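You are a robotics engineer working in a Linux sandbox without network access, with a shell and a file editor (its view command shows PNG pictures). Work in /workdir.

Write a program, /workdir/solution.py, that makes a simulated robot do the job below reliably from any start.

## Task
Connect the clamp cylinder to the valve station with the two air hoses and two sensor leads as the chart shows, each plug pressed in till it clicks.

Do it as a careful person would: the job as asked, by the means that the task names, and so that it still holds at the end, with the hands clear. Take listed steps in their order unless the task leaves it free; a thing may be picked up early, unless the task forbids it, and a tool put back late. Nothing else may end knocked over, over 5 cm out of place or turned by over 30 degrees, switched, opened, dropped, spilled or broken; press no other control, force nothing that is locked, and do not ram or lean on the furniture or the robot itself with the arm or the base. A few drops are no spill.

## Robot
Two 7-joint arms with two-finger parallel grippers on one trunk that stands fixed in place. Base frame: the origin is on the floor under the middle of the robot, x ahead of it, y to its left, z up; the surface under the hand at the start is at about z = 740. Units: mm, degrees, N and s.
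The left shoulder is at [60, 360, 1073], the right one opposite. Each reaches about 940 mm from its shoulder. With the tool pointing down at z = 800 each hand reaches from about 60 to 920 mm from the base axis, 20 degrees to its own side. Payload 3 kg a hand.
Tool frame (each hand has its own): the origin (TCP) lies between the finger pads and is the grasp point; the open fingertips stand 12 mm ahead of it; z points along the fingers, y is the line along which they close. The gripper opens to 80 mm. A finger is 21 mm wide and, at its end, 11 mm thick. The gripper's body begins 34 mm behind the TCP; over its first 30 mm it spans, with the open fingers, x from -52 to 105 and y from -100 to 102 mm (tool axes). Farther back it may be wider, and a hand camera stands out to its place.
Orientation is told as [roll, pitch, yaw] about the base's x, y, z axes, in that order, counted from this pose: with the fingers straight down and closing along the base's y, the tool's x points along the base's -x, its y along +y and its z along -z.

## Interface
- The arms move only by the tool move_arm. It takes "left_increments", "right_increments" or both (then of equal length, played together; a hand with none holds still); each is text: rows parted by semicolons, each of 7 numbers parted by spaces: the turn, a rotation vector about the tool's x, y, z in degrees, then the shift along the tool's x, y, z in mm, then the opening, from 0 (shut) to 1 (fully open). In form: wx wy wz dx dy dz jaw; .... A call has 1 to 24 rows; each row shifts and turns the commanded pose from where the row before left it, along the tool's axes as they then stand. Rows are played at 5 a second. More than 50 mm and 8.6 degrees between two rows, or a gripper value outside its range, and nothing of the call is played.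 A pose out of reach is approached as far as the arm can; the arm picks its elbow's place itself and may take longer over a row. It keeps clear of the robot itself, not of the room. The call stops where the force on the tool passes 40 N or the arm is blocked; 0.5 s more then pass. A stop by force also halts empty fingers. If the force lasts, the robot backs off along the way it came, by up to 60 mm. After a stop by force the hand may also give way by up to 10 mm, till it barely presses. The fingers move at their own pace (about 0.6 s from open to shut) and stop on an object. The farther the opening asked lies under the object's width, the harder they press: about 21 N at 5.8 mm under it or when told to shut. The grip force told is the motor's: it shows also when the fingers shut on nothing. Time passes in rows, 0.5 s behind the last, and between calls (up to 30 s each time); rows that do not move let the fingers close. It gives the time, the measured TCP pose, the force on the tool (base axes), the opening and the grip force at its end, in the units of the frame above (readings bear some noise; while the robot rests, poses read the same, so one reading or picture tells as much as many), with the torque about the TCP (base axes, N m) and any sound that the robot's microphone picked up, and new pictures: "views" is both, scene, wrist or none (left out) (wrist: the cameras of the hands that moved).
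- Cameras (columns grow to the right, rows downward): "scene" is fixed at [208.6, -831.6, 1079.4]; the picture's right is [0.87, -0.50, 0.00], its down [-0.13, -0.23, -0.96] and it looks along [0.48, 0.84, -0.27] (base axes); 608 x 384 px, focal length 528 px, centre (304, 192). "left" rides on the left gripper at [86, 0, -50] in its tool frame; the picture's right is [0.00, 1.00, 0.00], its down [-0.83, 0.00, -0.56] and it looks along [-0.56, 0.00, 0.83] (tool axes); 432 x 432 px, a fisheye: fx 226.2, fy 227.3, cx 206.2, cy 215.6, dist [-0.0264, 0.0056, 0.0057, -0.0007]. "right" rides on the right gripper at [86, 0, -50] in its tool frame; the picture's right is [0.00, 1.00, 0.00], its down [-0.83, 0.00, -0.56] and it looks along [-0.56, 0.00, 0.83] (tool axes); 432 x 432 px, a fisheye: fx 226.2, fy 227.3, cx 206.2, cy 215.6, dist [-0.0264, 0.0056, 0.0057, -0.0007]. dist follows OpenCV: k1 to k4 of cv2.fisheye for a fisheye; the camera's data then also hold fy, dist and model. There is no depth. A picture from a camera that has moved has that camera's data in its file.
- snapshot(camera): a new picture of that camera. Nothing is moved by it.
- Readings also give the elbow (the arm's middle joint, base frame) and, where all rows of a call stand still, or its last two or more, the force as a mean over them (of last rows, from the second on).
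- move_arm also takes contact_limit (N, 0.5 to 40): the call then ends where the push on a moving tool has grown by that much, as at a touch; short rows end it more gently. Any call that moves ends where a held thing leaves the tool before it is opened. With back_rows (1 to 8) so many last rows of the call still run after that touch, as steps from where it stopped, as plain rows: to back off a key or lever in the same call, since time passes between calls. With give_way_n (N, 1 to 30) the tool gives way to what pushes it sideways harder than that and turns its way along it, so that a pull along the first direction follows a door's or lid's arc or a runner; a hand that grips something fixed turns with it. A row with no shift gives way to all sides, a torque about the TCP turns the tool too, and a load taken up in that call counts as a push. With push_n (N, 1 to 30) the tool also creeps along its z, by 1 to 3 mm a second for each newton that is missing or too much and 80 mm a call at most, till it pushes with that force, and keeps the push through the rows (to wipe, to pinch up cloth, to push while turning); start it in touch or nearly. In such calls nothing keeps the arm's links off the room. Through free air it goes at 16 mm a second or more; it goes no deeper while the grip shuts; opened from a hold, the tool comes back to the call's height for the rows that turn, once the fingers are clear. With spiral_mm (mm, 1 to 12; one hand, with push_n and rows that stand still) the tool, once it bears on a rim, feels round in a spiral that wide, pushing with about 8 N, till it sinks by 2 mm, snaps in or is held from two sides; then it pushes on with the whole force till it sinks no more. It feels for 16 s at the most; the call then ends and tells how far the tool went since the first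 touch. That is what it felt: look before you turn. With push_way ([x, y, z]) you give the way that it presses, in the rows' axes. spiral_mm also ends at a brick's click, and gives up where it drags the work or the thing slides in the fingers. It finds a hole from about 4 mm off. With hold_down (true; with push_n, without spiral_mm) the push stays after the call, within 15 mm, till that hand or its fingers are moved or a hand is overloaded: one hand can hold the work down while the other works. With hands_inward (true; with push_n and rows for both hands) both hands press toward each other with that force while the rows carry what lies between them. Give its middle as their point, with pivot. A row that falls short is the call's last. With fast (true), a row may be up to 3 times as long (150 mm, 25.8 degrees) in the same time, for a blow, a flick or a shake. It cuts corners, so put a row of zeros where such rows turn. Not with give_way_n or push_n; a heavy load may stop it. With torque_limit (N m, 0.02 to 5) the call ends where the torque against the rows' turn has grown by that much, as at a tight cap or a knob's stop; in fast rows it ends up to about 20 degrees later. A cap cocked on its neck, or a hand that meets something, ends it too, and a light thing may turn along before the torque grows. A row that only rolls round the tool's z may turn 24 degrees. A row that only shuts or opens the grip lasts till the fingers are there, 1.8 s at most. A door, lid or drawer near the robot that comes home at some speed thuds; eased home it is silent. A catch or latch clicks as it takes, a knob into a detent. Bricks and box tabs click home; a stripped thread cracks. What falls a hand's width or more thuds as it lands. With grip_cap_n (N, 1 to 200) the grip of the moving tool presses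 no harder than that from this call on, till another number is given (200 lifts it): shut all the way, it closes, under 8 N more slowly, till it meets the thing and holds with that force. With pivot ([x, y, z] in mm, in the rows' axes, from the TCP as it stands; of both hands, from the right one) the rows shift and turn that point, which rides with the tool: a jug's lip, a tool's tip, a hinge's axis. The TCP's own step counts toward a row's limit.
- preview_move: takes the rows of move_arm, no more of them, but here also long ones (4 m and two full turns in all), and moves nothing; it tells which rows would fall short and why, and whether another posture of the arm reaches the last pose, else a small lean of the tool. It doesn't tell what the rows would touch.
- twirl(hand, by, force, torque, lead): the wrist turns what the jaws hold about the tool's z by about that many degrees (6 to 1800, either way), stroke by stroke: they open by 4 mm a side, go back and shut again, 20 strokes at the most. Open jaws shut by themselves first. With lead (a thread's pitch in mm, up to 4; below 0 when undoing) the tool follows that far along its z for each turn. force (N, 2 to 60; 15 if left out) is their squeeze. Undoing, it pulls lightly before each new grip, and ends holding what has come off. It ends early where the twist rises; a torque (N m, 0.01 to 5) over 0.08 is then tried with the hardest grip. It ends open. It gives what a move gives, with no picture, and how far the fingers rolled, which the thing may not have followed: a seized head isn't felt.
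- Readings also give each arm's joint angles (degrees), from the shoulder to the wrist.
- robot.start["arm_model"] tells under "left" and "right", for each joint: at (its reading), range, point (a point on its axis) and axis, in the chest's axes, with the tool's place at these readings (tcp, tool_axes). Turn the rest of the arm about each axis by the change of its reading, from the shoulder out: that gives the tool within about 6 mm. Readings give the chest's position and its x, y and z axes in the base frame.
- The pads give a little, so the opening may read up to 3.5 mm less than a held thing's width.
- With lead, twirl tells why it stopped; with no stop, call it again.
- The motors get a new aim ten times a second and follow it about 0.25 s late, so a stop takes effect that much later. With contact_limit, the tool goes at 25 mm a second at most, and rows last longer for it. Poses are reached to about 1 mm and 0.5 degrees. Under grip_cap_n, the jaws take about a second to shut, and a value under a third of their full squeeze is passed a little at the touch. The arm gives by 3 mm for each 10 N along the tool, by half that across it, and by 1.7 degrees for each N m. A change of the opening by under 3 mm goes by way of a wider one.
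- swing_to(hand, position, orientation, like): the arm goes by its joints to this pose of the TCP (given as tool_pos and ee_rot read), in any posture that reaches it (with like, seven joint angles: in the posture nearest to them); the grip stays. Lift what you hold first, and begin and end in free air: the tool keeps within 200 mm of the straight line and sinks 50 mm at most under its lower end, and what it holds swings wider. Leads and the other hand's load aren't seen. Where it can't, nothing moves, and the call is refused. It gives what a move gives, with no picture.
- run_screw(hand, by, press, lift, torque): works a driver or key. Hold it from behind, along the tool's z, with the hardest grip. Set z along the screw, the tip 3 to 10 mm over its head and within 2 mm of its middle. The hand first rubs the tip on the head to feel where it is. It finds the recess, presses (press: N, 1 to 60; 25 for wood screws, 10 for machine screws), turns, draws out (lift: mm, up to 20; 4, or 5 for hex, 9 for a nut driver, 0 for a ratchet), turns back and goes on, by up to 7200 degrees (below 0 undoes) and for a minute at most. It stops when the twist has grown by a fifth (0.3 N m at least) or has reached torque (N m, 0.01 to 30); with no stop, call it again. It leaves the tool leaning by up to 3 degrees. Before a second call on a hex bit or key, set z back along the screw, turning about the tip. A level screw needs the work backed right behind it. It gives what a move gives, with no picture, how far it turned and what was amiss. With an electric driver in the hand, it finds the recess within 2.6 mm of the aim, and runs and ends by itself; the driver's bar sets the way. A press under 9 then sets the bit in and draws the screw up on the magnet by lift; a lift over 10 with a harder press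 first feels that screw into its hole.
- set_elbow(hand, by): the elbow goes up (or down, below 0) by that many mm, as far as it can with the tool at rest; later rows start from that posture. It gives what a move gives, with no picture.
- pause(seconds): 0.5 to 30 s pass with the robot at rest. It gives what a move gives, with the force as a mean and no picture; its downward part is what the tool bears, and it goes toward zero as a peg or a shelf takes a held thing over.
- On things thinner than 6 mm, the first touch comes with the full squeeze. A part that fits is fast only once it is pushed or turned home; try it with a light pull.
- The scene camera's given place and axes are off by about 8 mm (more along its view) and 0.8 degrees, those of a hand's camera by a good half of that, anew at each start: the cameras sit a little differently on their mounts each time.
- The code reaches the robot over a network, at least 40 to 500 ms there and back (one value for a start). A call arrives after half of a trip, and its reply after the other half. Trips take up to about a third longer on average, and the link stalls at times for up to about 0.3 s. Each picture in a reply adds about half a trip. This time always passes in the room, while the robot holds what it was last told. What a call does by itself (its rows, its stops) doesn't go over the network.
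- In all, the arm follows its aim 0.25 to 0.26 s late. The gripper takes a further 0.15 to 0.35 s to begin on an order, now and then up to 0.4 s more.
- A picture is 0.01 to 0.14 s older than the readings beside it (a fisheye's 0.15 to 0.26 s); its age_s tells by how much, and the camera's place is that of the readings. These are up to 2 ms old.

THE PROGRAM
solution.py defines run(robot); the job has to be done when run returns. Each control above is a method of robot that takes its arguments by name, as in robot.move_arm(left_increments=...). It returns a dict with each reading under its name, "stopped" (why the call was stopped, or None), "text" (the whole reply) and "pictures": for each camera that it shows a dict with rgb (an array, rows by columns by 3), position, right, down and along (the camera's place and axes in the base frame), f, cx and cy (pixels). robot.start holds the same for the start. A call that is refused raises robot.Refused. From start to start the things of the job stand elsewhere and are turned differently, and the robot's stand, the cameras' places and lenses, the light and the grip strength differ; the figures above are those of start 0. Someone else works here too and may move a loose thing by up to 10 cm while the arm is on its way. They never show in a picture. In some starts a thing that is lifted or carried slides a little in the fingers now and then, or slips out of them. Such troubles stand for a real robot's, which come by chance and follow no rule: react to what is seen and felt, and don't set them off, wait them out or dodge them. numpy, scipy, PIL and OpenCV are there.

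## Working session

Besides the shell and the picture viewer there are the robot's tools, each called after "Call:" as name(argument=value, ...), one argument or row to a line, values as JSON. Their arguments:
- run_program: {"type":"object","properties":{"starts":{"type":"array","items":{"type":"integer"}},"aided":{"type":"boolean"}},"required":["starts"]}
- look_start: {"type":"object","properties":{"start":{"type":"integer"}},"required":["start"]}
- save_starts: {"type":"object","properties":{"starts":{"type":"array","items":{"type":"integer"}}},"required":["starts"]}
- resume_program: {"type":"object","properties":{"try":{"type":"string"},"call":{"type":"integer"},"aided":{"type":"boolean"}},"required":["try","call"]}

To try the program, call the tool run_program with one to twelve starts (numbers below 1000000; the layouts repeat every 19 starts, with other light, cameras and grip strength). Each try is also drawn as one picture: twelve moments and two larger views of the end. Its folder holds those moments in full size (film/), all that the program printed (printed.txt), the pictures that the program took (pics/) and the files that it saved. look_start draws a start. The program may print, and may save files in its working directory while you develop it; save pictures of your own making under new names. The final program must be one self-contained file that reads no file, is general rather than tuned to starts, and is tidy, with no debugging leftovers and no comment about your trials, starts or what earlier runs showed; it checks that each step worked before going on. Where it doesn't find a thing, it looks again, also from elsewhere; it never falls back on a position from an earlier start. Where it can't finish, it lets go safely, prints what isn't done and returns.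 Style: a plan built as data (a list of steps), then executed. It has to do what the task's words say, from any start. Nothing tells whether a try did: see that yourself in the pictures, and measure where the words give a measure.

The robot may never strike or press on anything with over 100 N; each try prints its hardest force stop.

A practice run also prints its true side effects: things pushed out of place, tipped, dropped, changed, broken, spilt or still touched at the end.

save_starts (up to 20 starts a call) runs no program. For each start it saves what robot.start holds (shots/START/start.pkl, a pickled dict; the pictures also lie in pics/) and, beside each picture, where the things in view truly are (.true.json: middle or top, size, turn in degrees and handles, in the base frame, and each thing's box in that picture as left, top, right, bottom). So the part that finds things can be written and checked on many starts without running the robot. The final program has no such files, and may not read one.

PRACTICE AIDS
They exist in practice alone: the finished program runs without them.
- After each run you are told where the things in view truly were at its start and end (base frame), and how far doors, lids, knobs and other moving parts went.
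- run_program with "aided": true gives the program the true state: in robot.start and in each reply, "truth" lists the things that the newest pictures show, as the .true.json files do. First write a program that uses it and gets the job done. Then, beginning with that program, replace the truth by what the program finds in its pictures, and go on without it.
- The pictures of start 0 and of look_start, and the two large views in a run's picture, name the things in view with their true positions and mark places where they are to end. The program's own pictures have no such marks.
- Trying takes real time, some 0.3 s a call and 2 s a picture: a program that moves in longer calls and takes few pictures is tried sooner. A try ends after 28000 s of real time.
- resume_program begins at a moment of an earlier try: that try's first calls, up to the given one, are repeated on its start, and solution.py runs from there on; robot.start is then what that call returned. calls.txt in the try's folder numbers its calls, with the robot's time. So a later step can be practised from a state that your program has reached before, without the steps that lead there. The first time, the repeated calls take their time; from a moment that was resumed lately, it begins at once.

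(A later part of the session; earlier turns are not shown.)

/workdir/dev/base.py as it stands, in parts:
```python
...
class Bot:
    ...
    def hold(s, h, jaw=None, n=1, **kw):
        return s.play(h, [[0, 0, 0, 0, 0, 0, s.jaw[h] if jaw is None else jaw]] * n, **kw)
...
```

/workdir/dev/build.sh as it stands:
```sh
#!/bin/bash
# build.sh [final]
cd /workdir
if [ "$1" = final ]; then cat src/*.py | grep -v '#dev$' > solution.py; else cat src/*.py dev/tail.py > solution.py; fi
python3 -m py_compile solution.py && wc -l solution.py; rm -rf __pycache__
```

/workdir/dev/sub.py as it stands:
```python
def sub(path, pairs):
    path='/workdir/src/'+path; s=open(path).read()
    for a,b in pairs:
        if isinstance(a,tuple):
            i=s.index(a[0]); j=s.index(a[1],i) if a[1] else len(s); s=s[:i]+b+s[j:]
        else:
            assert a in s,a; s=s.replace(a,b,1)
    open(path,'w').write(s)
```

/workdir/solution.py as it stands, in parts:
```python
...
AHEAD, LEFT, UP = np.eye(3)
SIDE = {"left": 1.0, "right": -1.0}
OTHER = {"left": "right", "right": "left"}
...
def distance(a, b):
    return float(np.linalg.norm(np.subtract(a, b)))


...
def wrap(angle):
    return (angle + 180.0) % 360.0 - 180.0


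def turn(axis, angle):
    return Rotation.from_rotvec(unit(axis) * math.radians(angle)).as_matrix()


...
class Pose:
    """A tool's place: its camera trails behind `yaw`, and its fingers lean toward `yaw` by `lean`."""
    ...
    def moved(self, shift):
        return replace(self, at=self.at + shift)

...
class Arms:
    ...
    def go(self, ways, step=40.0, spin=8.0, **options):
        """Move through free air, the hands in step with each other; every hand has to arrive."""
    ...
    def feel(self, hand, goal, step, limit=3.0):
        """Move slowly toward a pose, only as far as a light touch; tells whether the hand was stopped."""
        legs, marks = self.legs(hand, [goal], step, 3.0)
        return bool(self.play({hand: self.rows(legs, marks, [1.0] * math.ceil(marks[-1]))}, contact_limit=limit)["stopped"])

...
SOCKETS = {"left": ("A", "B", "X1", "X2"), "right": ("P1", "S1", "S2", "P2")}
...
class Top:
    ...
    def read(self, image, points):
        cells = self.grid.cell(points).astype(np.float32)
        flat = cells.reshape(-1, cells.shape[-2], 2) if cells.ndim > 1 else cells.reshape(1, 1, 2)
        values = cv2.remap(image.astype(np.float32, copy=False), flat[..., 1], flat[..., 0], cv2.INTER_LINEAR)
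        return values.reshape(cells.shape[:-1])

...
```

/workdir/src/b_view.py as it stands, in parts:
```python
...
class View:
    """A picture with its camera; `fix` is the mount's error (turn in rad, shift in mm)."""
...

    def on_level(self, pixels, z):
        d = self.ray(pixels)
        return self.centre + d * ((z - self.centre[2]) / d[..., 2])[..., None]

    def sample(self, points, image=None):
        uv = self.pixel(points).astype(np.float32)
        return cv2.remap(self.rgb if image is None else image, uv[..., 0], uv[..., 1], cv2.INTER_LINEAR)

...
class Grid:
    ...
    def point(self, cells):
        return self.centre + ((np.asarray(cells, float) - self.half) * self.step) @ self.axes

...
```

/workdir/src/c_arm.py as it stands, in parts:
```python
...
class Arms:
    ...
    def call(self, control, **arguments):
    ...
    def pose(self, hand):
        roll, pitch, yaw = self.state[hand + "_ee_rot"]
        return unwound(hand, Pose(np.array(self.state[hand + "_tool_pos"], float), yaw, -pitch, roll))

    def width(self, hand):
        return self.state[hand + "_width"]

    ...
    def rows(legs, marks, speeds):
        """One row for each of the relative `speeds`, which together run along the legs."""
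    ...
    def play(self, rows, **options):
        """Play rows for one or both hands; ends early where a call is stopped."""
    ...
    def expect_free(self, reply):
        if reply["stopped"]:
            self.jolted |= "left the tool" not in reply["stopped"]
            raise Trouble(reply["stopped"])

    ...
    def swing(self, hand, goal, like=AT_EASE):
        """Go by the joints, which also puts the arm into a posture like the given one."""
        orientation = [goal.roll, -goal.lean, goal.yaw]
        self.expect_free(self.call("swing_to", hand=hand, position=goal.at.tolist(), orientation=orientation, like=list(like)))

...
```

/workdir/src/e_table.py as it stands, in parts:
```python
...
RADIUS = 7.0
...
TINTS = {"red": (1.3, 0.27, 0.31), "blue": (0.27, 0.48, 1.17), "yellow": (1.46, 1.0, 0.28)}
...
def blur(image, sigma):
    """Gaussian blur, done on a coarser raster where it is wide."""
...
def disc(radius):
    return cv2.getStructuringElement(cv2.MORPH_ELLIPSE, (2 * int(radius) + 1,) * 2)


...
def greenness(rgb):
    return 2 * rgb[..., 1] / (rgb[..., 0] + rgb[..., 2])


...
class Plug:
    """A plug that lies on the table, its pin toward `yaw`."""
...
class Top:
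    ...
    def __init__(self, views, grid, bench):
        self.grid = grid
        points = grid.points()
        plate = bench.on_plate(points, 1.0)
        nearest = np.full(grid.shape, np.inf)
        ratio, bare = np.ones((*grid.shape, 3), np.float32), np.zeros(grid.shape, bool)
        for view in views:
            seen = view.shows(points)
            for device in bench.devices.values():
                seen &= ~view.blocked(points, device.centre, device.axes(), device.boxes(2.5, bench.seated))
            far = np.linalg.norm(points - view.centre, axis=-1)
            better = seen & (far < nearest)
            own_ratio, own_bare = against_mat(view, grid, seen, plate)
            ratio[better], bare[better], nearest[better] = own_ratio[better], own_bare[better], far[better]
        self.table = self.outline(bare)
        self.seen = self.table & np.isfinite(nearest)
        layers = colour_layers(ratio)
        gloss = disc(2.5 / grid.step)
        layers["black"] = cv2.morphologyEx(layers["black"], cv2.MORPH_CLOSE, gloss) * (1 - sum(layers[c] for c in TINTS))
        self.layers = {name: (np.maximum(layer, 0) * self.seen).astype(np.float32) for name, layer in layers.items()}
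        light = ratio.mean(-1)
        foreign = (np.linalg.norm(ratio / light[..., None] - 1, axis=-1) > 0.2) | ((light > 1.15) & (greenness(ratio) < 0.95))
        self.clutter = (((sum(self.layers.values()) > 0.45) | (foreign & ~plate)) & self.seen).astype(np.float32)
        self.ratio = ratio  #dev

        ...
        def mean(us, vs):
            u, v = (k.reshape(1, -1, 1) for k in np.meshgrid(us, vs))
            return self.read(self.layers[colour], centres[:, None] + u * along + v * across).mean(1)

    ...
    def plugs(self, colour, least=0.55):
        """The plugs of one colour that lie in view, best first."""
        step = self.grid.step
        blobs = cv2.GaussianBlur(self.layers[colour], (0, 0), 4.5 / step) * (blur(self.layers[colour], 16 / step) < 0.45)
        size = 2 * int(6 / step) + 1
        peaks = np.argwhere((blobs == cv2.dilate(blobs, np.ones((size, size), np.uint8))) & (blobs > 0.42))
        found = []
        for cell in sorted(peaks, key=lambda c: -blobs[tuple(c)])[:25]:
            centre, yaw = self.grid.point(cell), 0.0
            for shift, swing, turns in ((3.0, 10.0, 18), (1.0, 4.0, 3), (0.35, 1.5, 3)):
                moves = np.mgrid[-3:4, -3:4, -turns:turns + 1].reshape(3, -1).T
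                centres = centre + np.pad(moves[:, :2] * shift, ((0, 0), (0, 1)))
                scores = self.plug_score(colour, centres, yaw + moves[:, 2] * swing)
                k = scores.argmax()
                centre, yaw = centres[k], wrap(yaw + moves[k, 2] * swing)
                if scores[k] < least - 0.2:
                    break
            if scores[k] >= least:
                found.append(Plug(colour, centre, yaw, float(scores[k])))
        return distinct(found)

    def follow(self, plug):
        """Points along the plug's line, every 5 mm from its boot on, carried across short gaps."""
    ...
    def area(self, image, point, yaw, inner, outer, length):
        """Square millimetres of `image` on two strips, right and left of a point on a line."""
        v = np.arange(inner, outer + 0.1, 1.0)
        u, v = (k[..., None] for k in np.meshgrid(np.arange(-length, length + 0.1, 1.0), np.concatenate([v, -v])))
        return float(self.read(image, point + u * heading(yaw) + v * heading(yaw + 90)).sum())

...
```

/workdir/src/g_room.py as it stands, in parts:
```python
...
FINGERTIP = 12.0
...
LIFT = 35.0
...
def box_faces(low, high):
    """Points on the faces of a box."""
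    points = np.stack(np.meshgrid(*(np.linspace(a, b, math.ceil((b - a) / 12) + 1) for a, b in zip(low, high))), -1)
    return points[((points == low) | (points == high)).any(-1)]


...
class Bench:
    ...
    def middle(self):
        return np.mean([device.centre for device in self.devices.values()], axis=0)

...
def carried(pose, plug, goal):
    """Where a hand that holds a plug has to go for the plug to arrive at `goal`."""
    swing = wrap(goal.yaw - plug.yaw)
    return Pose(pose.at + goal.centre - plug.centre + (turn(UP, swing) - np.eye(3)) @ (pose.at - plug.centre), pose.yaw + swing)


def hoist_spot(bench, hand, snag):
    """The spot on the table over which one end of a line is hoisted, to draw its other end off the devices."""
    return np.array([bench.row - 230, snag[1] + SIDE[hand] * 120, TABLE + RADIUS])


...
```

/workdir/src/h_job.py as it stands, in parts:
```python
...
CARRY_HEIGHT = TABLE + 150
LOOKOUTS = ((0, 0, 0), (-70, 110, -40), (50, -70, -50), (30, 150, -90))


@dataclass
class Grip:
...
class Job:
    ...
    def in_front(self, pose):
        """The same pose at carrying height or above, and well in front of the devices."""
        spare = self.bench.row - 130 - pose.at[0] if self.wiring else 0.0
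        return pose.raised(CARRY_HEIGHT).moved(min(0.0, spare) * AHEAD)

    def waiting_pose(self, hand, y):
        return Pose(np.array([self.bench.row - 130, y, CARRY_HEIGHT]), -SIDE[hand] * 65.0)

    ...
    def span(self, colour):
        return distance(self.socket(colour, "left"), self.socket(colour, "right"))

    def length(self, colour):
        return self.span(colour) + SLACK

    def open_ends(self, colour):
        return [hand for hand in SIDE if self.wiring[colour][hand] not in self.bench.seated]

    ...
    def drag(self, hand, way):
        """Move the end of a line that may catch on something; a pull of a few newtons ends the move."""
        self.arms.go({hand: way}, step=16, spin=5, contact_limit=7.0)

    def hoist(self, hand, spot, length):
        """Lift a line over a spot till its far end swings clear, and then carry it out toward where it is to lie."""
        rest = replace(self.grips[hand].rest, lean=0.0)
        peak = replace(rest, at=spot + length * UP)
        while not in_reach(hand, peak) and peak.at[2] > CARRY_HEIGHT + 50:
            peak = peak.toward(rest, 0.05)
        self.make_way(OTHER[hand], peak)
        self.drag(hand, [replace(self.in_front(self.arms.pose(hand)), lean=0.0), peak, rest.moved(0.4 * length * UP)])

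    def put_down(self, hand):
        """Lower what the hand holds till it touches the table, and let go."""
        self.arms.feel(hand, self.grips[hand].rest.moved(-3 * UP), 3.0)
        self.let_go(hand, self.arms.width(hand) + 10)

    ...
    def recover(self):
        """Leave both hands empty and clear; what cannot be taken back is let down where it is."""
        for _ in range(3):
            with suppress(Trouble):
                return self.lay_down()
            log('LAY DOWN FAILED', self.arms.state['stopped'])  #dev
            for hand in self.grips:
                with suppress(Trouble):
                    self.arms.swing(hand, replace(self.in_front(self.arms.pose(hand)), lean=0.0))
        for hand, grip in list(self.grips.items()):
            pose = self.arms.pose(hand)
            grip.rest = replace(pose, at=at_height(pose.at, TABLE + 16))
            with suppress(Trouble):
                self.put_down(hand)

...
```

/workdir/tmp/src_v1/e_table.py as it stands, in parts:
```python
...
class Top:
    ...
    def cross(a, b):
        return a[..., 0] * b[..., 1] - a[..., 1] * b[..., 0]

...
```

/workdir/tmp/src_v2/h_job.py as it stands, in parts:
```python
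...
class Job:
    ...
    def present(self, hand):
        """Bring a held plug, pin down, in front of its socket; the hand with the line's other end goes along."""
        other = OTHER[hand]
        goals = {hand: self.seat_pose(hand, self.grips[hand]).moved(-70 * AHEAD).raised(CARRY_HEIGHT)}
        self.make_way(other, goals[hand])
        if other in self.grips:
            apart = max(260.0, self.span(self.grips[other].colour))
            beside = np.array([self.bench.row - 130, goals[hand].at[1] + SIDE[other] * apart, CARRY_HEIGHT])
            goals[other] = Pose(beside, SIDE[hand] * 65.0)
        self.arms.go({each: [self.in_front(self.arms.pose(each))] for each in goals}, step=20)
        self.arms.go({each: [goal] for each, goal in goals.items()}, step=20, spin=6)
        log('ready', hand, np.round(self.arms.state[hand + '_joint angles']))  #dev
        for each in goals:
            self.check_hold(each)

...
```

Call:
run_program(
  starts=[65,60],
  aided=true,
)

```text
start 65: the program ran to its end; ended at 436 s after 212 calls; force stops 0; side effects: none; picture: runs/024_start65/film.png
truly, at the start (base frame, mm): air hose middle [585.0, 75.0, 745.0]; hose plug middle [585.0, 336.0, 747.0], turned 179.0 degrees; hose plug middle [578.0, -186.0, 747.0], turned -9.0 degrees; air hose middle [577.0, 94.0, 743.0]; hose plug middle [648.0, 397.0, 747.0], turned -18.0 degrees; hose plug middle [520.0, -212.0, 747.0], turned -180.0 degrees; sensor lead middle [507.0, 135.0, 743.0]; sensor plug middle [515.0, 396.0, 747.0], turned -13.0 degrees; sensor plug middle [498.0, -125.0, 747.0], turned -13.0 degrees; sensor lead middle [438.0, 0.0, 743.0]; sensor plug middle [480.0, 207.0, 747.0], turned -14.0 degrees; sensor plug middle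 [395.0, -206.0, 747.0], turned -14.0 degrees; connection chart middle [872.0, 23.0, 873.0], turned -84.0 degrees
truly, at the end (base frame, mm): air hose middle [458.0, 85.0, 745.0]; hose plug middle [465.0, 347.0, 747.0], turned -3.0 degrees; hose plug middle [469.0, -176.0, 747.0], turned -178.0 degrees; air hose middle [507.0, 73.0, 747.0]; hose plug middle [548.0, 382.0, 747.0], turned -169.0 degrees; hose plug middle [441.0, -231.0, 748.0], turned -1.0 degrees; sensor lead middle [507.0, 135.0, 743.0]; sensor plug middle [514.0, 396.0, 747.0], turned -2.0 degrees; sensor plug middle [497.0, -125.0, 747.0], turned 178.0 degrees; sensor lead middle [404.0, 17.0, 743.0]; sensor plug middle [483.0, 204.0, 747.0], turned 169.0 degrees; sensor plug middle [402.0, -172.0, 747.0], turned -150.0 degrees

start 60: the program ran to its end; ended at 447 s after 208 calls; force stops 2, the hardest at 40 N; side effects: none; picture: runs/024_start60/film.png
truly, at the start (base frame, mm): air hose middle [655.0, 41.0, 745.0]; hose plug middle [670.0, 302.0, 747.0], turned -4.0 degrees; hose plug middle [608.0, -216.0, 747.0], turned 169.0 degrees; air hose middle [627.0, -24.0, 743.0]; hose plug middle [579.0, 284.0, 747.0], turned -4.0 degrees; hose plug middle [662.0, -333.0, 747.0], turned -1.0 degrees; sensor lead middle [475.0, 58.0, 743.0]; sensor plug middle [532.0, 312.0, 747.0], turned -23.0 degrees; sensor plug middle [419.0, -196.0, 747.0], turned -23.0 degrees; sensor lead middle [504.0, 49.0, 745.0]; sensor plug middle [470.0, 256.0, 747.0], turned 8.0 degrees; sensor plug middle [500.0, -158.0, 747.0], turned 171.0 degrees
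truly, at the end (base frame, mm): air hose middle [533.0, 61.0, 746.0]; hose plug middle [564.0, 319.0, 747.0], turned 164.0 degrees; hose plug middle [523.0, -200.0, 747.0], turned -8.0 degrees; air hose middle [545.0, 0.0, 744.0]; hose plug middle [546.0, 311.0, 747.0], turned 176.0 degrees; hose plug middle [555.0, -312.0, 747.0], turned -1.0 degrees; sensor lead middle [474.0, 58.0, 743.0]; sensor plug middle [530.0, 312.0, 747.0], turned -11.0 degrees; sensor plug middle [419.0, -196.0, 747.0], turned 167.0 degrees; sensor lead middle [468.0, 40.0, 744.0]; sensor plug middle [421.0, 244.0, 747.0], turned 23.0 degrees; sensor plug middle [501.0, -167.0, 747.0], turned -166.0 degrees
```

```bash
cd /workdir; grep -E -B3 -A2 '^STOP' runs/024_start60/log.txt | cut -c1-330; grep -E '^(shift|grasp|TROUBLE)' runs/024_start65/log.txt | cut -c1-120
```

```text
plugs red [(array([634., 322.]), 90, 0.91), (array([ 551., -191.]), -100, 0.9)]
shift left True 40 0 100 [634.3, 321.5, 747.0] 90 -> [604.3, 351.5, 747.0] 90
grasp left 0.0 5.1
STOP 249.4 ['run', 'shift', 'put_down', 'feel', 'play'] stopped in row 6 (left hand): the force on the tool passed its limit at 40 N (the readings are from after the stop); the commanded pose is now the mea [1.1, -1.2, 0.4] [-1.0, 0.5, 0.6]
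plugs red [(array([ 558., -167.]), -99, 0.97), (array([608., 352.]), 82, 0.96)]
shift right True 230 0 385 [557.6, -167.1, 747.0] -99 -> [527.6, -197.1, 747.0] -101
--
plugs black [(array([471., 255.]), 98, 0.83), (array([ 501., -158.]), -100, 0.82)]
shift left True 40 0 100 [471.3, 254.9, 747.0] 98 -> [431.3, 244.9, 747.0] 104
grasp left 0.2 3.5
STOP 401.8 ['run', 'shift', 'put_down', 'feel', 'play'] stopped in row 6 (left hand): the force on the tool passed its limit at 40 N (the readings are from after the stop); the commanded pose is now the mea [-0.5, -0.6, -0.3] [0.1, 0.0, 0.7]
plugs black [(array([ 514., -159.]), -90, 0.84), (array([429., 246.]), 112, 0.83)]
shift right True 120 0 180 [514.3, -159.5, 747.0] -90 -> [474.3, -169.5, 747.0] -92
shift left True 40 0 100 [585.3, 334.0, 747.0] 88 -> [575.3, 374.0, 747.0] 90
grasp left 0.0 4.7
shift right True 50 -4 114 [579.3, -145.0, 747.0] -88 -> [469.3, -165.0, 747.0] -105
grasp right 0.3 4.7
shift left True 40 -4 119 [648.7, 397.0, 747.0] 76 -> [608.7, 407.0, 747.0] 82
grasp left 0.1 5.1
shift right True 40 0 100 [517.7, -210.0, 747.0] -98 -> [477.7, -220.0, 747.0] -103
grasp right 0.1 5.1
shift left True 40 0 143 [575.0, 342.6, 747.0] 84 -> [465.0, 352.6, 747.0] 98
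grasp left 0.7 4.7
shift right True 260 0 502 [473.6, -164.4, 747.0] -98 -> [433.6, -174.4, 747.0] -100
grasp right 2.2 4.9
shift left True 40 0 100 [607.0, 384.3, 747.0] 80 -> [567.0, 394.3, 747.0] 84
grasp left 0.1 4.8
shift right True 60 0 120 [480.7, -219.7, 747.0] -108 -> [440.7, -229.7, 747.0] -108
grasp right 0.2 5.0
TROUBLE stopped in row 6 (right hand): the force on the tool changed by as much as was asked; the commanded pose now lie
shift right True 240 0 315 [481.0, 205.3, 747.0] 82 -> [411.0, 215.3, 747.0] 93
grasp right 0.1 3.4
shift right True 40 0 100 [399.7, -205.7, 747.0] -92 -> [389.7, -165.7, 747.0] -101
grasp right 0.1 3.1
```

```bash
cd /workdir/dev; python3 - <<'E'
from sub import sub
sub('h_job.py', [('''        """Lower what the hand holds till it touches the table, and let go."""
        self.arms.feel(hand, self.grips[hand].rest.moved(-3 * UP), 3.0)
''', '''        """Lower what the hand holds onto the table, short of touching that with the fingertips, and let go."""
        self.arms.feel(hand, self.grips[hand].rest.moved(UP), 2.0)
''')])
E
cd ..; dev/build.sh final; python3 - <<'E'
import ast, re, collections
src=open('/workdir/solution.py').read(); t=ast.parse(src)
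names=collections.Counter(re.findall(r'[A-Za-z_]\w*', src))
defs=[]
for n in ast.walk(t):
    if isinstance(n,(ast.FunctionDef,ast.ClassDef)): defs.append(n.name)
    elif isinstance(n,ast.Name) and isinstance(n.ctx,ast.Store): defs.append(n.id)
    elif isinstance(n,ast.alias): defs.append(n.asname or n.name)
    elif isinstance(n,ast.Attribute) and isinstance(n.ctx,ast.Store): defs.append(n.attr)
print('once only:', sorted({d for d in defs if names[d]<2}))
for f in ast.walk(t):
    if isinstance(f,ast.FunctionDef):
        st={n.id for n in ast.walk(f) if isinstance(n,ast.Name) and isinstance(n.ctx,ast.Store)}|{a.arg for a in f.args.args}
        ld={n.id for n in ast.walk(f) if isinstance(n,ast.Name) and isinstance(n.ctx,ast.Load)}
        if st-ld-{'_','self'}: print('unused in',f.name,st-ld-{'_','self'})
import builtins
glob={n.name for n in t.body if isinstance(n,(ast.FunctionDef,ast.ClassDef))}|set(defs)|set(dir(builtins))|{a.arg for n in ast.walk(t) if isinstance(n,ast.arguments) for a in n.args+n.kwonlyargs+[x for x in (n.vararg,n.kwarg) if x]}|{h.name for h in ast.walk(t) if isinstance(h,ast.ExceptHandler)}
print('undefined:', {n.id for n in ast.walk(t) if isinstance(n,ast.Name)}-glob)
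L=src.split('\n'); print('lines >120:', sum(len(l)>120 for l in L), 'max', max(map(len,L)))
print([l for l in L if re.search(r'\b(log|dump|spy|open|truth|imwrite)\(|#dev|truth', l) and 'np.log' not in l])
E
grep -n '#' solution.py | cut -c1-170
```

```text
1375 solution.py
once only: ['on_level']
undefined: set()
lines >120: 25 max 131
[]
34:# ---------------------------------------------------------------- geometry
91:# ---------------------------------------------------------------- cameras
185:# ---------------------------------------------------------------- arms
205:        self.clicks, self.jolted = 0, False  # a jolt may have pulled a plug off its latch
304:# ---------------------------------------------------------------- valve station and cylinder
417:# ---------------------------------------------------------------- lines on the table
420:# Each colour divided by the mat's colour, channel by channel.
670:# ---------------------------------------------------------------- chart
672:# How much of the paper's red, green and blue each ink takes away.
703:# ---------------------------------------------------------------- where a hand can work
711:GRIP_BACK = 5.5  # behind the middle of a plug, so that the fingertips stay clear of the socket
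865:# ---------------------------------------------------------------- the job
891:        self.balked, self.missed = [], []  # spots where a pick, or a hold from above, has failed
893:    # ---- getting about
949:    # ---- looking
1001:    # ---- one line
1107:                length += 100  # a loose line is laid out straighter than one with a seated end
1231:        self.arms.feel(hand, clear, 2.5, 40.0)  # after a hard press, much of this only takes the strain off the arm
1284:    # ---- putting things right
1332:# ---------------------------------------------------------------- the plan
1363:            except Exception as trouble:  # whatever went wrong, the hands have to be freed safely
```

```bash
cd /workdir; awk 'length>120 && !/#dev$/ {print FILENAME":"FNR": "$0}' src/*.py
```

```text
src/c_arm.py:59:             rows.append([*Rotation.from_matrix(back @ pose.axes).as_rotvec(degrees=True), *(back @ (pose.at - last.at))])
src/c_arm.py:98:         return bool(self.play({hand: self.rows(legs, marks, [1.0] * math.ceil(marks[-1]))}, contact_limit=limit)["stopped"])
src/c_arm.py:103:         self.expect_free(self.call("swing_to", hand=hand, position=goal.at.tolist(), orientation=orientation, like=list(like)))
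src/c_arm.py:122:         return [View(self.robot.snapshot(camera=hand)["pictures"][hand], self.fix[hand], self.width(hand)) for hand in hands]
src/e_table.py:116:         layers["black"] = cv2.morphologyEx(layers["black"], cv2.MORPH_CLOSE, gloss) * (1 - sum(layers[c] for c in TINTS))
src/e_table.py:119:         foreign = (np.linalg.norm(ratio / light[..., None] - 1, axis=-1) > 0.2) | ((light > 1.15) & (greenness(ratio) < 0.95))
src/e_table.py:157:         blobs = cv2.GaussianBlur(self.layers[colour], (0, 0), 4.5 / step) * (blur(self.layers[colour], 16 / step) < 0.45)
src/e_table.py:182:             values = np.mean([self.read(self.layers[plug.colour], ahead + v * np.cross(UP, ways)) for v in (-1.2, 0, 1.2)], axis=0)
src/e_table.py:207:                 return np.concatenate([paths[0], np.linspace(paths[0][-1], paths[1][-1], int(gap / 5))[1:-1], paths[1][::-1]])
src/e_table.py:216:         breadth = self.read(self.layers[colour], path[:, None] + across[:, None] * np.arange(-6.0, 6.1, 0.5)[:, None]).mean(1)
src/f_chart.py:32:     wiring = {c: {"left": SOCKETS["left"][met[:4].index(c)], "right": SOCKETS["right"][met[4:].index(c)]} for c in COLOURS}
src/g_room.py:22: FINGER = np.concatenate([box_faces((-10.5, 0, -10), (10.5, 11, FINGERTIP)), box_faces((-10.5, 4, -34), (10.5, 24, -10))])
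src/g_room.py:111:                 depth = max(FINGERTIP + (opening / 2 + 11) * math.sin(math.radians(abs(roll))), 0 if back else 14.5) - RADIUS
src/g_room.py:116:                     awkward = abs(roll) + 15 * (yaw != along) + 0.2 * max(0.0, SIDE[hand] * (bench.middle[1] + 70 - point[1]))
src/g_room.py:125:     return Pose(pose.at + goal.centre - plug.centre + (turn(UP, swing) - np.eye(3)) @ (pose.at - plug.centre), pose.yaw + swing)
src/g_room.py:146:         if near <= reach <= far and abs(wrap(way - 90 * SIDE[hand])) < 80 and all(distance(centre, s) > 40 for s in balked):
src/g_room.py:154:         cost += top.area(clutter, goal.centre, goal.yaw, 0.5, 27, 24) + 0.15 * top.area(clutter, goal.centre, goal.yaw, 28, 42, 24)
src/h_job.py:106:         for lean, twist, offset in ((10, -75, (15, 0, 75)), (10, 75, (15, 0, 75)), (5, 0, (25, 0, 95)), (25, 0, (20, 0, 110))):
src/h_job.py:176:             plugs = sorted(top.plugs(colour), key=lambda plug: -plug.score - min(len(top.follow(plug)), 30) / 100)[:len(hands)]
src/h_job.py:237:         if not (self.arms.feel(hand, pose.moved(45 * UP), 5.0, 8.0) or self.arms.feel(hand, pose.moved(10 * UP), 5.0, 8.0)):
src/h_job.py:279:         self.drag(hand, [pose.moved(LIFT * UP), pose.moved(LIFT * UP + min(0.0, self.bench.row - 110 - spot[0]) * AHEAD)])
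src/h_job.py:281:             self.hoist(hand, hoist_spot(self.bench, OTHER[owner], plugs[owner].centre), self.length(plug.colour) - hold.back)
src/h_job.py:340:             goals[other] = self.waiting_pose(other, ready.at[1] + SIDE[other] * max(260.0, self.span(self.grips[other].colour)))
src/h_job.py:457:             self.arms.go({hand: [replace(self.in_front(self.arms.pose(hand)), lean=0.0)] for hand in self.grips}, step=20, spin=6)
src/h_job.py:482:         return [f"{colour} plug into {self.wiring[colour][hand]}" for colour in COLOURS for hand in self.open_ends(colour)]
```

```bash
cd /workdir; cp -r src tmp/src_v4; cd dev; python3 - <<'E'
from sub import sub
sub('b_view.py', [(('    def on_level(', '    def sample('), '')])
sub('c_arm.py', [
('''            rows.append([*Rotation.from_matrix(back @ pose.axes).as_rotvec(degrees=True), *(back @ (pose.at - last.at))])
''', '''            twist = Rotation.from_matrix(back @ pose.axes).as_rotvec(degrees=True)
            rows.append([*twist, *(back @ (pose.at - last.at))])
'''),
('''        return bool(self.play({hand: self.rows(legs, marks, [1.0] * math.ceil(marks[-1]))}, contact_limit=limit)["stopped"])
''', '''        rows = self.rows(legs, marks, [1.0] * math.ceil(marks[-1]))
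        return bool(self.play({hand: rows}, contact_limit=limit)["stopped"])
'''),
('''        self.expect_free(self.call("swing_to", hand=hand, position=goal.at.tolist(), orientation=orientation, like=list(like)))
''', '''        reply = self.call("swing_to", hand=hand, position=goal.at.tolist(), orientation=orientation, like=list(like))
        self.expect_free(reply)
'''),
('''        return [View(self.robot.snapshot(camera=hand)["pictures"][hand], self.fix[hand], self.width(hand)) for hand in hands]
''', '''        pictures = {hand: self.robot.snapshot(camera=hand)["pictures"][hand] for hand in hands}
        return [View(picture, self.fix[hand], self.width(hand)) for hand, picture in pictures.items()]
''')])
sub('e_table.py', [
('''        gloss = disc(2.5 / grid.step)
        layers["black"] = cv2.morphologyEx(layers["black"], cv2.MORPH_CLOSE, gloss) * (1 - sum(layers[c] for c in TINTS))
''', '''        without_gloss = cv2.morphologyEx(layers["black"], cv2.MORPH_CLOSE, disc(2.5 / grid.step))
        layers["black"] = without_gloss * (1 - sum(layers[c] for c in TINTS))
'''),
('''        foreign = (np.linalg.norm(ratio / light[..., None] - 1, axis=-1) > 0.2) | ((light > 1.15) & (greenness(ratio) < 0.95))
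''', '''        foreign = np.linalg.norm(ratio / light[..., None] - 1, axis=-1) > 0.2
        foreign |= (light > 1.15) & (greenness(ratio) < 0.95)
'''),
('''        step = self.grid.step
        blobs = cv2.GaussianBlur(self.layers[colour], (0, 0), 4.5 / step) * (blur(self.layers[colour], 16 / step) < 0.45)
''', '''        step, layer = self.grid.step, self.layers[colour]
        blobs = cv2.GaussianBlur(layer, (0, 0), 4.5 / step) * (blur(layer, 16 / step) < 0.45)
'''),
('''            values = np.mean([self.read(self.layers[plug.colour], ahead + v * np.cross(UP, ways)) for v in (-1.2, 0, 1.2)], axis=0)
''', '''            strips = [ahead + v * np.cross(UP, ways) for v in (-1.2, 0, 1.2)]
            values = np.mean([self.read(self.layers[plug.colour], strip) for strip in strips], axis=0)
'''),
('''                return np.concatenate([paths[0], np.linspace(paths[0][-1], paths[1][-1], int(gap / 5))[1:-1], paths[1][::-1]])
''', '''                bridge = np.linspace(paths[0][-1], paths[1][-1], int(gap / 5))[1:-1]
                return np.concatenate([paths[0], bridge, paths[1][::-1]])
'''),
('''        breadth = self.read(self.layers[colour], path[:, None] + across[:, None] * np.arange(-6.0, 6.1, 0.5)[:, None]).mean(1)
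''', '''        sections = path[:, None] + across[:, None] * np.arange(-6.0, 6.1, 0.5)[:, None]
        breadth = self.read(self.layers[colour], sections).mean(1)
''')])
sub('f_chart.py', [
('''    wiring = {c: {"left": SOCKETS["left"][met[:4].index(c)], "right": SOCKETS["right"][met[4:].index(c)]} for c in COLOURS}
''', '''    wires = {"left": met[:4], "right": met[4:]}
    wiring = {colour: {hand: SOCKETS[hand][wires[hand].index(colour)] for hand in SIDE} for colour in COLOURS}
''')])
sub('g_room.py', [
('''(10.5, 11, FINGERTIP)), box_faces((-10.5, 4''', '''(10.5, 11, FINGERTIP)),
                         box_faces((-10.5, 4'''),
('''                depth = max(FINGERTIP + (opening / 2 + 11) * math.sin(math.radians(abs(roll))), 0 if back else 14.5) - RADIUS
''', '''                lower_tip = FINGERTIP + (opening / 2 + 11) * math.sin(math.radians(abs(roll)))
                depth = max(lower_tip, 0 if back else 14.5) - RADIUS
'''),
('''                    awkward = abs(roll) + 15 * (yaw != along) + 0.2 * max(0.0, SIDE[hand] * (bench.middle[1] + 70 - point[1]))
''', '''                    crossing_over = max(0.0, SIDE[hand] * (bench.middle[1] + 70 - point[1]))
                    awkward = abs(roll) + 15 * (yaw != along) + 0.2 * crossing_over
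'''),
('''    return Pose(pose.at + goal.centre - plug.centre + (turn(UP, swing) - np.eye(3)) @ (pose.at - plug.centre), pose.yaw + swing)
''', '''    return Pose(goal.centre + turn(UP, swing) @ (pose.at - plug.centre), pose.yaw + swing)
'''),
('''        if near <= reach <= far and abs(wrap(way - 90 * SIDE[hand])) < 80 and all(distance(centre, s) > 40 for s in balked):
''', '''        untried = all(distance(centre, spot) > 40 for spot in balked)
        if near <= reach <= far and abs(wrap(way - 90 * SIDE[hand])) < 80 and untried:
'''),
('''        cost += top.area(clutter, goal.centre, goal.yaw, 0.5, 27, 24) + 0.15 * top.area(clutter, goal.centre, goal.yaw, 28, 42, 24)
''', '''        cost += top.area(clutter, goal.centre, goal.yaw, 0.5, 27, 24)
        cost += 0.15 * top.area(clutter, goal.centre, goal.yaw, 28, 42, 24)
''')])
sub('h_job.py', [
('''LOOKOUTS = ((0, 0, 0), (-70, 110, -40), (50, -70, -50), (30, 150, -90))
''', '''LOOKOUTS = ((0, 0, 0), (-70, 110, -40), (50, -70, -50), (30, 150, -90))
# Lean, twist and place of the hand over a device, for the close views of its sockets.
CLOSE_VIEWS = ((10, -75, (15, 0, 75)), (10, 75, (15, 0, 75)), (5, 0, (25, 0, 95)), (25, 0, (20, 0, 110)))
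'''),
('in ((10, -75, (15, 0, 75)), (10, 75, (15, 0, 75)), (5, 0, (25, 0, 95)), (25, 0, (20, 0, 110))):', 'in CLOSE_VIEWS:'),
('''            plugs = sorted(top.plugs(colour), key=lambda plug: -plug.score - min(len(top.follow(plug)), 30) / 100)[:len(hands)]
''', '''            plugs = sorted(top.plugs(colour), key=lambda plug: -plug.score - min(len(top.follow(plug)), 30) / 100)
            plugs = plugs[:len(hands)]
'''),
('''        if not (self.arms.feel(hand, pose.moved(45 * UP), 5.0, 8.0) or self.arms.feel(hand, pose.moved(10 * UP), 5.0, 8.0)):
''', '''        if not any(self.arms.feel(hand, pose.moved(height * UP), 5.0, 8.0) for height in (45, 10)):
'''),
('''        self.drag(hand, [pose.moved(LIFT * UP), pose.moved(LIFT * UP + min(0.0, self.bench.row - 110 - spot[0]) * AHEAD)])
        if by_other_end:
            self.hoist(hand, hoist_spot(self.bench, OTHER[owner], plugs[owner].centre), self.length(plug.colour) - hold.back)
''', '''        lifted = pose.moved(LIFT * UP)
        self.drag(hand, [lifted, lifted.moved(min(0.0, self.bench.row - 110 - spot[0]) * AHEAD)])
        if by_other_end:
            over = hoist_spot(self.bench, OTHER[owner], plugs[owner].centre)
            self.hoist(hand, over, self.length(plug.colour) - hold.back)
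'''),
('''            goals[other] = self.waiting_pose(other, ready.at[1] + SIDE[other] * max(260.0, self.span(self.grips[other].colour)))
''', '''            apart = max(260.0, self.span(self.grips[other].colour))
            goals[other] = self.waiting_pose(other, ready.at[1] + SIDE[other] * apart)
'''),
('''            self.arms.go({hand: [replace(self.in_front(self.arms.pose(hand)), lean=0.0)] for hand in self.grips}, step=20, spin=6)
''', '''            self.arms.go({hand: [self.upright(hand)] for hand in self.grips}, step=20, spin=6)
'''),
('self.arms.swing(hand, replace(self.in_front(self.arms.pose(hand)), lean=0.0))', 'self.arms.swing(hand, self.upright(hand))'),
('[replace(self.in_front(self.arms.pose(hand)), lean=0.0), peak,', '[self.upright(hand), peak,'),
('''    def waiting_pose(self''', '''    def upright(self, hand):
        """The nearest place in front of the devices, with the fingers pointing down."""
        return replace(self.in_front(self.arms.pose(hand)), lean=0.0)

    def waiting_pose(self'''),
('''        return [f"{colour} plug into {self.wiring[colour][hand]}" for colour in COLOURS for hand in self.open_ends(colour)]
''', '''        return [f"{colour} plug into {self.wiring[colour][hand]}"
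                for colour in COLOURS for hand in self.open_ends(colour)]
''')])
E
cd ..; dev/build.sh final; awk 'length>120' solution.py; diff -r tmp/src_v4 src | grep -c '^[<>]'; python3 - <<'E'
import numpy as np, importlib.util
s=importlib.util.spec_from_file_location('s','/workdir/solution.py'); m=importlib.util.module_from_spec(s); s.loader.exec_module(m)
p=m.Pose(np.array([500.,20,755]),30); a=m.Plug('red',np.array([510.,50,747]),80); b=m.Plug('red',np.array([450.,90,747]),110)
print(m.carried(p,a,b).at, p.at + b.centre - a.centre + (m.turn(m.UP,30)-np.eye(3))@(p.at-a.centre))
E
rm -rf __pycache__; sed -n '/^# -* the plan/,$p' solution.py
```

```text
1396 solution.py
87
[456.33974596  59.01923789 755.        ] [456.33974596  59.01923789 755.        ]
# ---------------------------------------------------------------- the plan

@dataclass
class Step:
    title: str
    action: object
    arguments: tuple = ()
    attempts: int = 4
    vital: bool = False


def make_plan(job):
    """Whatever the first round over the lines has left open, the second one takes up again."""
    preparation = [
        Step("find the valve station and the cylinder", job.find_devices, vital=True),
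        Step("measure the valve station's sockets", job.measure_sockets, ("left",), vital=True),
        Step("measure the cylinder's sockets", job.measure_sockets, ("right",), vital=True),
        Step("read the chart", job.read_chart, vital=True),
    ]
    lines = [Step(f"connect line {place + 1}", job.connect, attempts=6) for place in range(len(COLOURS))]
    check = [Step("check the sockets", job.check_sockets, attempts=2)]
    return preparation + 2 * (lines + check) + [Step("take the hands away", job.withdraw)]


def execute(job, plan):
    """Carry out the steps in turn, each with a few attempts; without a vital one there is no going on."""
    for step in plan:
        for attempt in range(step.attempts):
            try:
                step.action(*step.arguments, attempt)
                break
            except Exception as trouble:  # whatever went wrong, the hands have to be freed safely
                print(f"{step.title}: {str(trouble).split(';')[0]}")
                job.recover()
        else:
            if step.vital:
                return


def run(robot):
    job = Job(robot)
    execute(job, make_plan(job))
    undone = job.undone()
    print("Not done: " + ", ".join(undone) if undone else "All eight plugs have clicked in.")
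```

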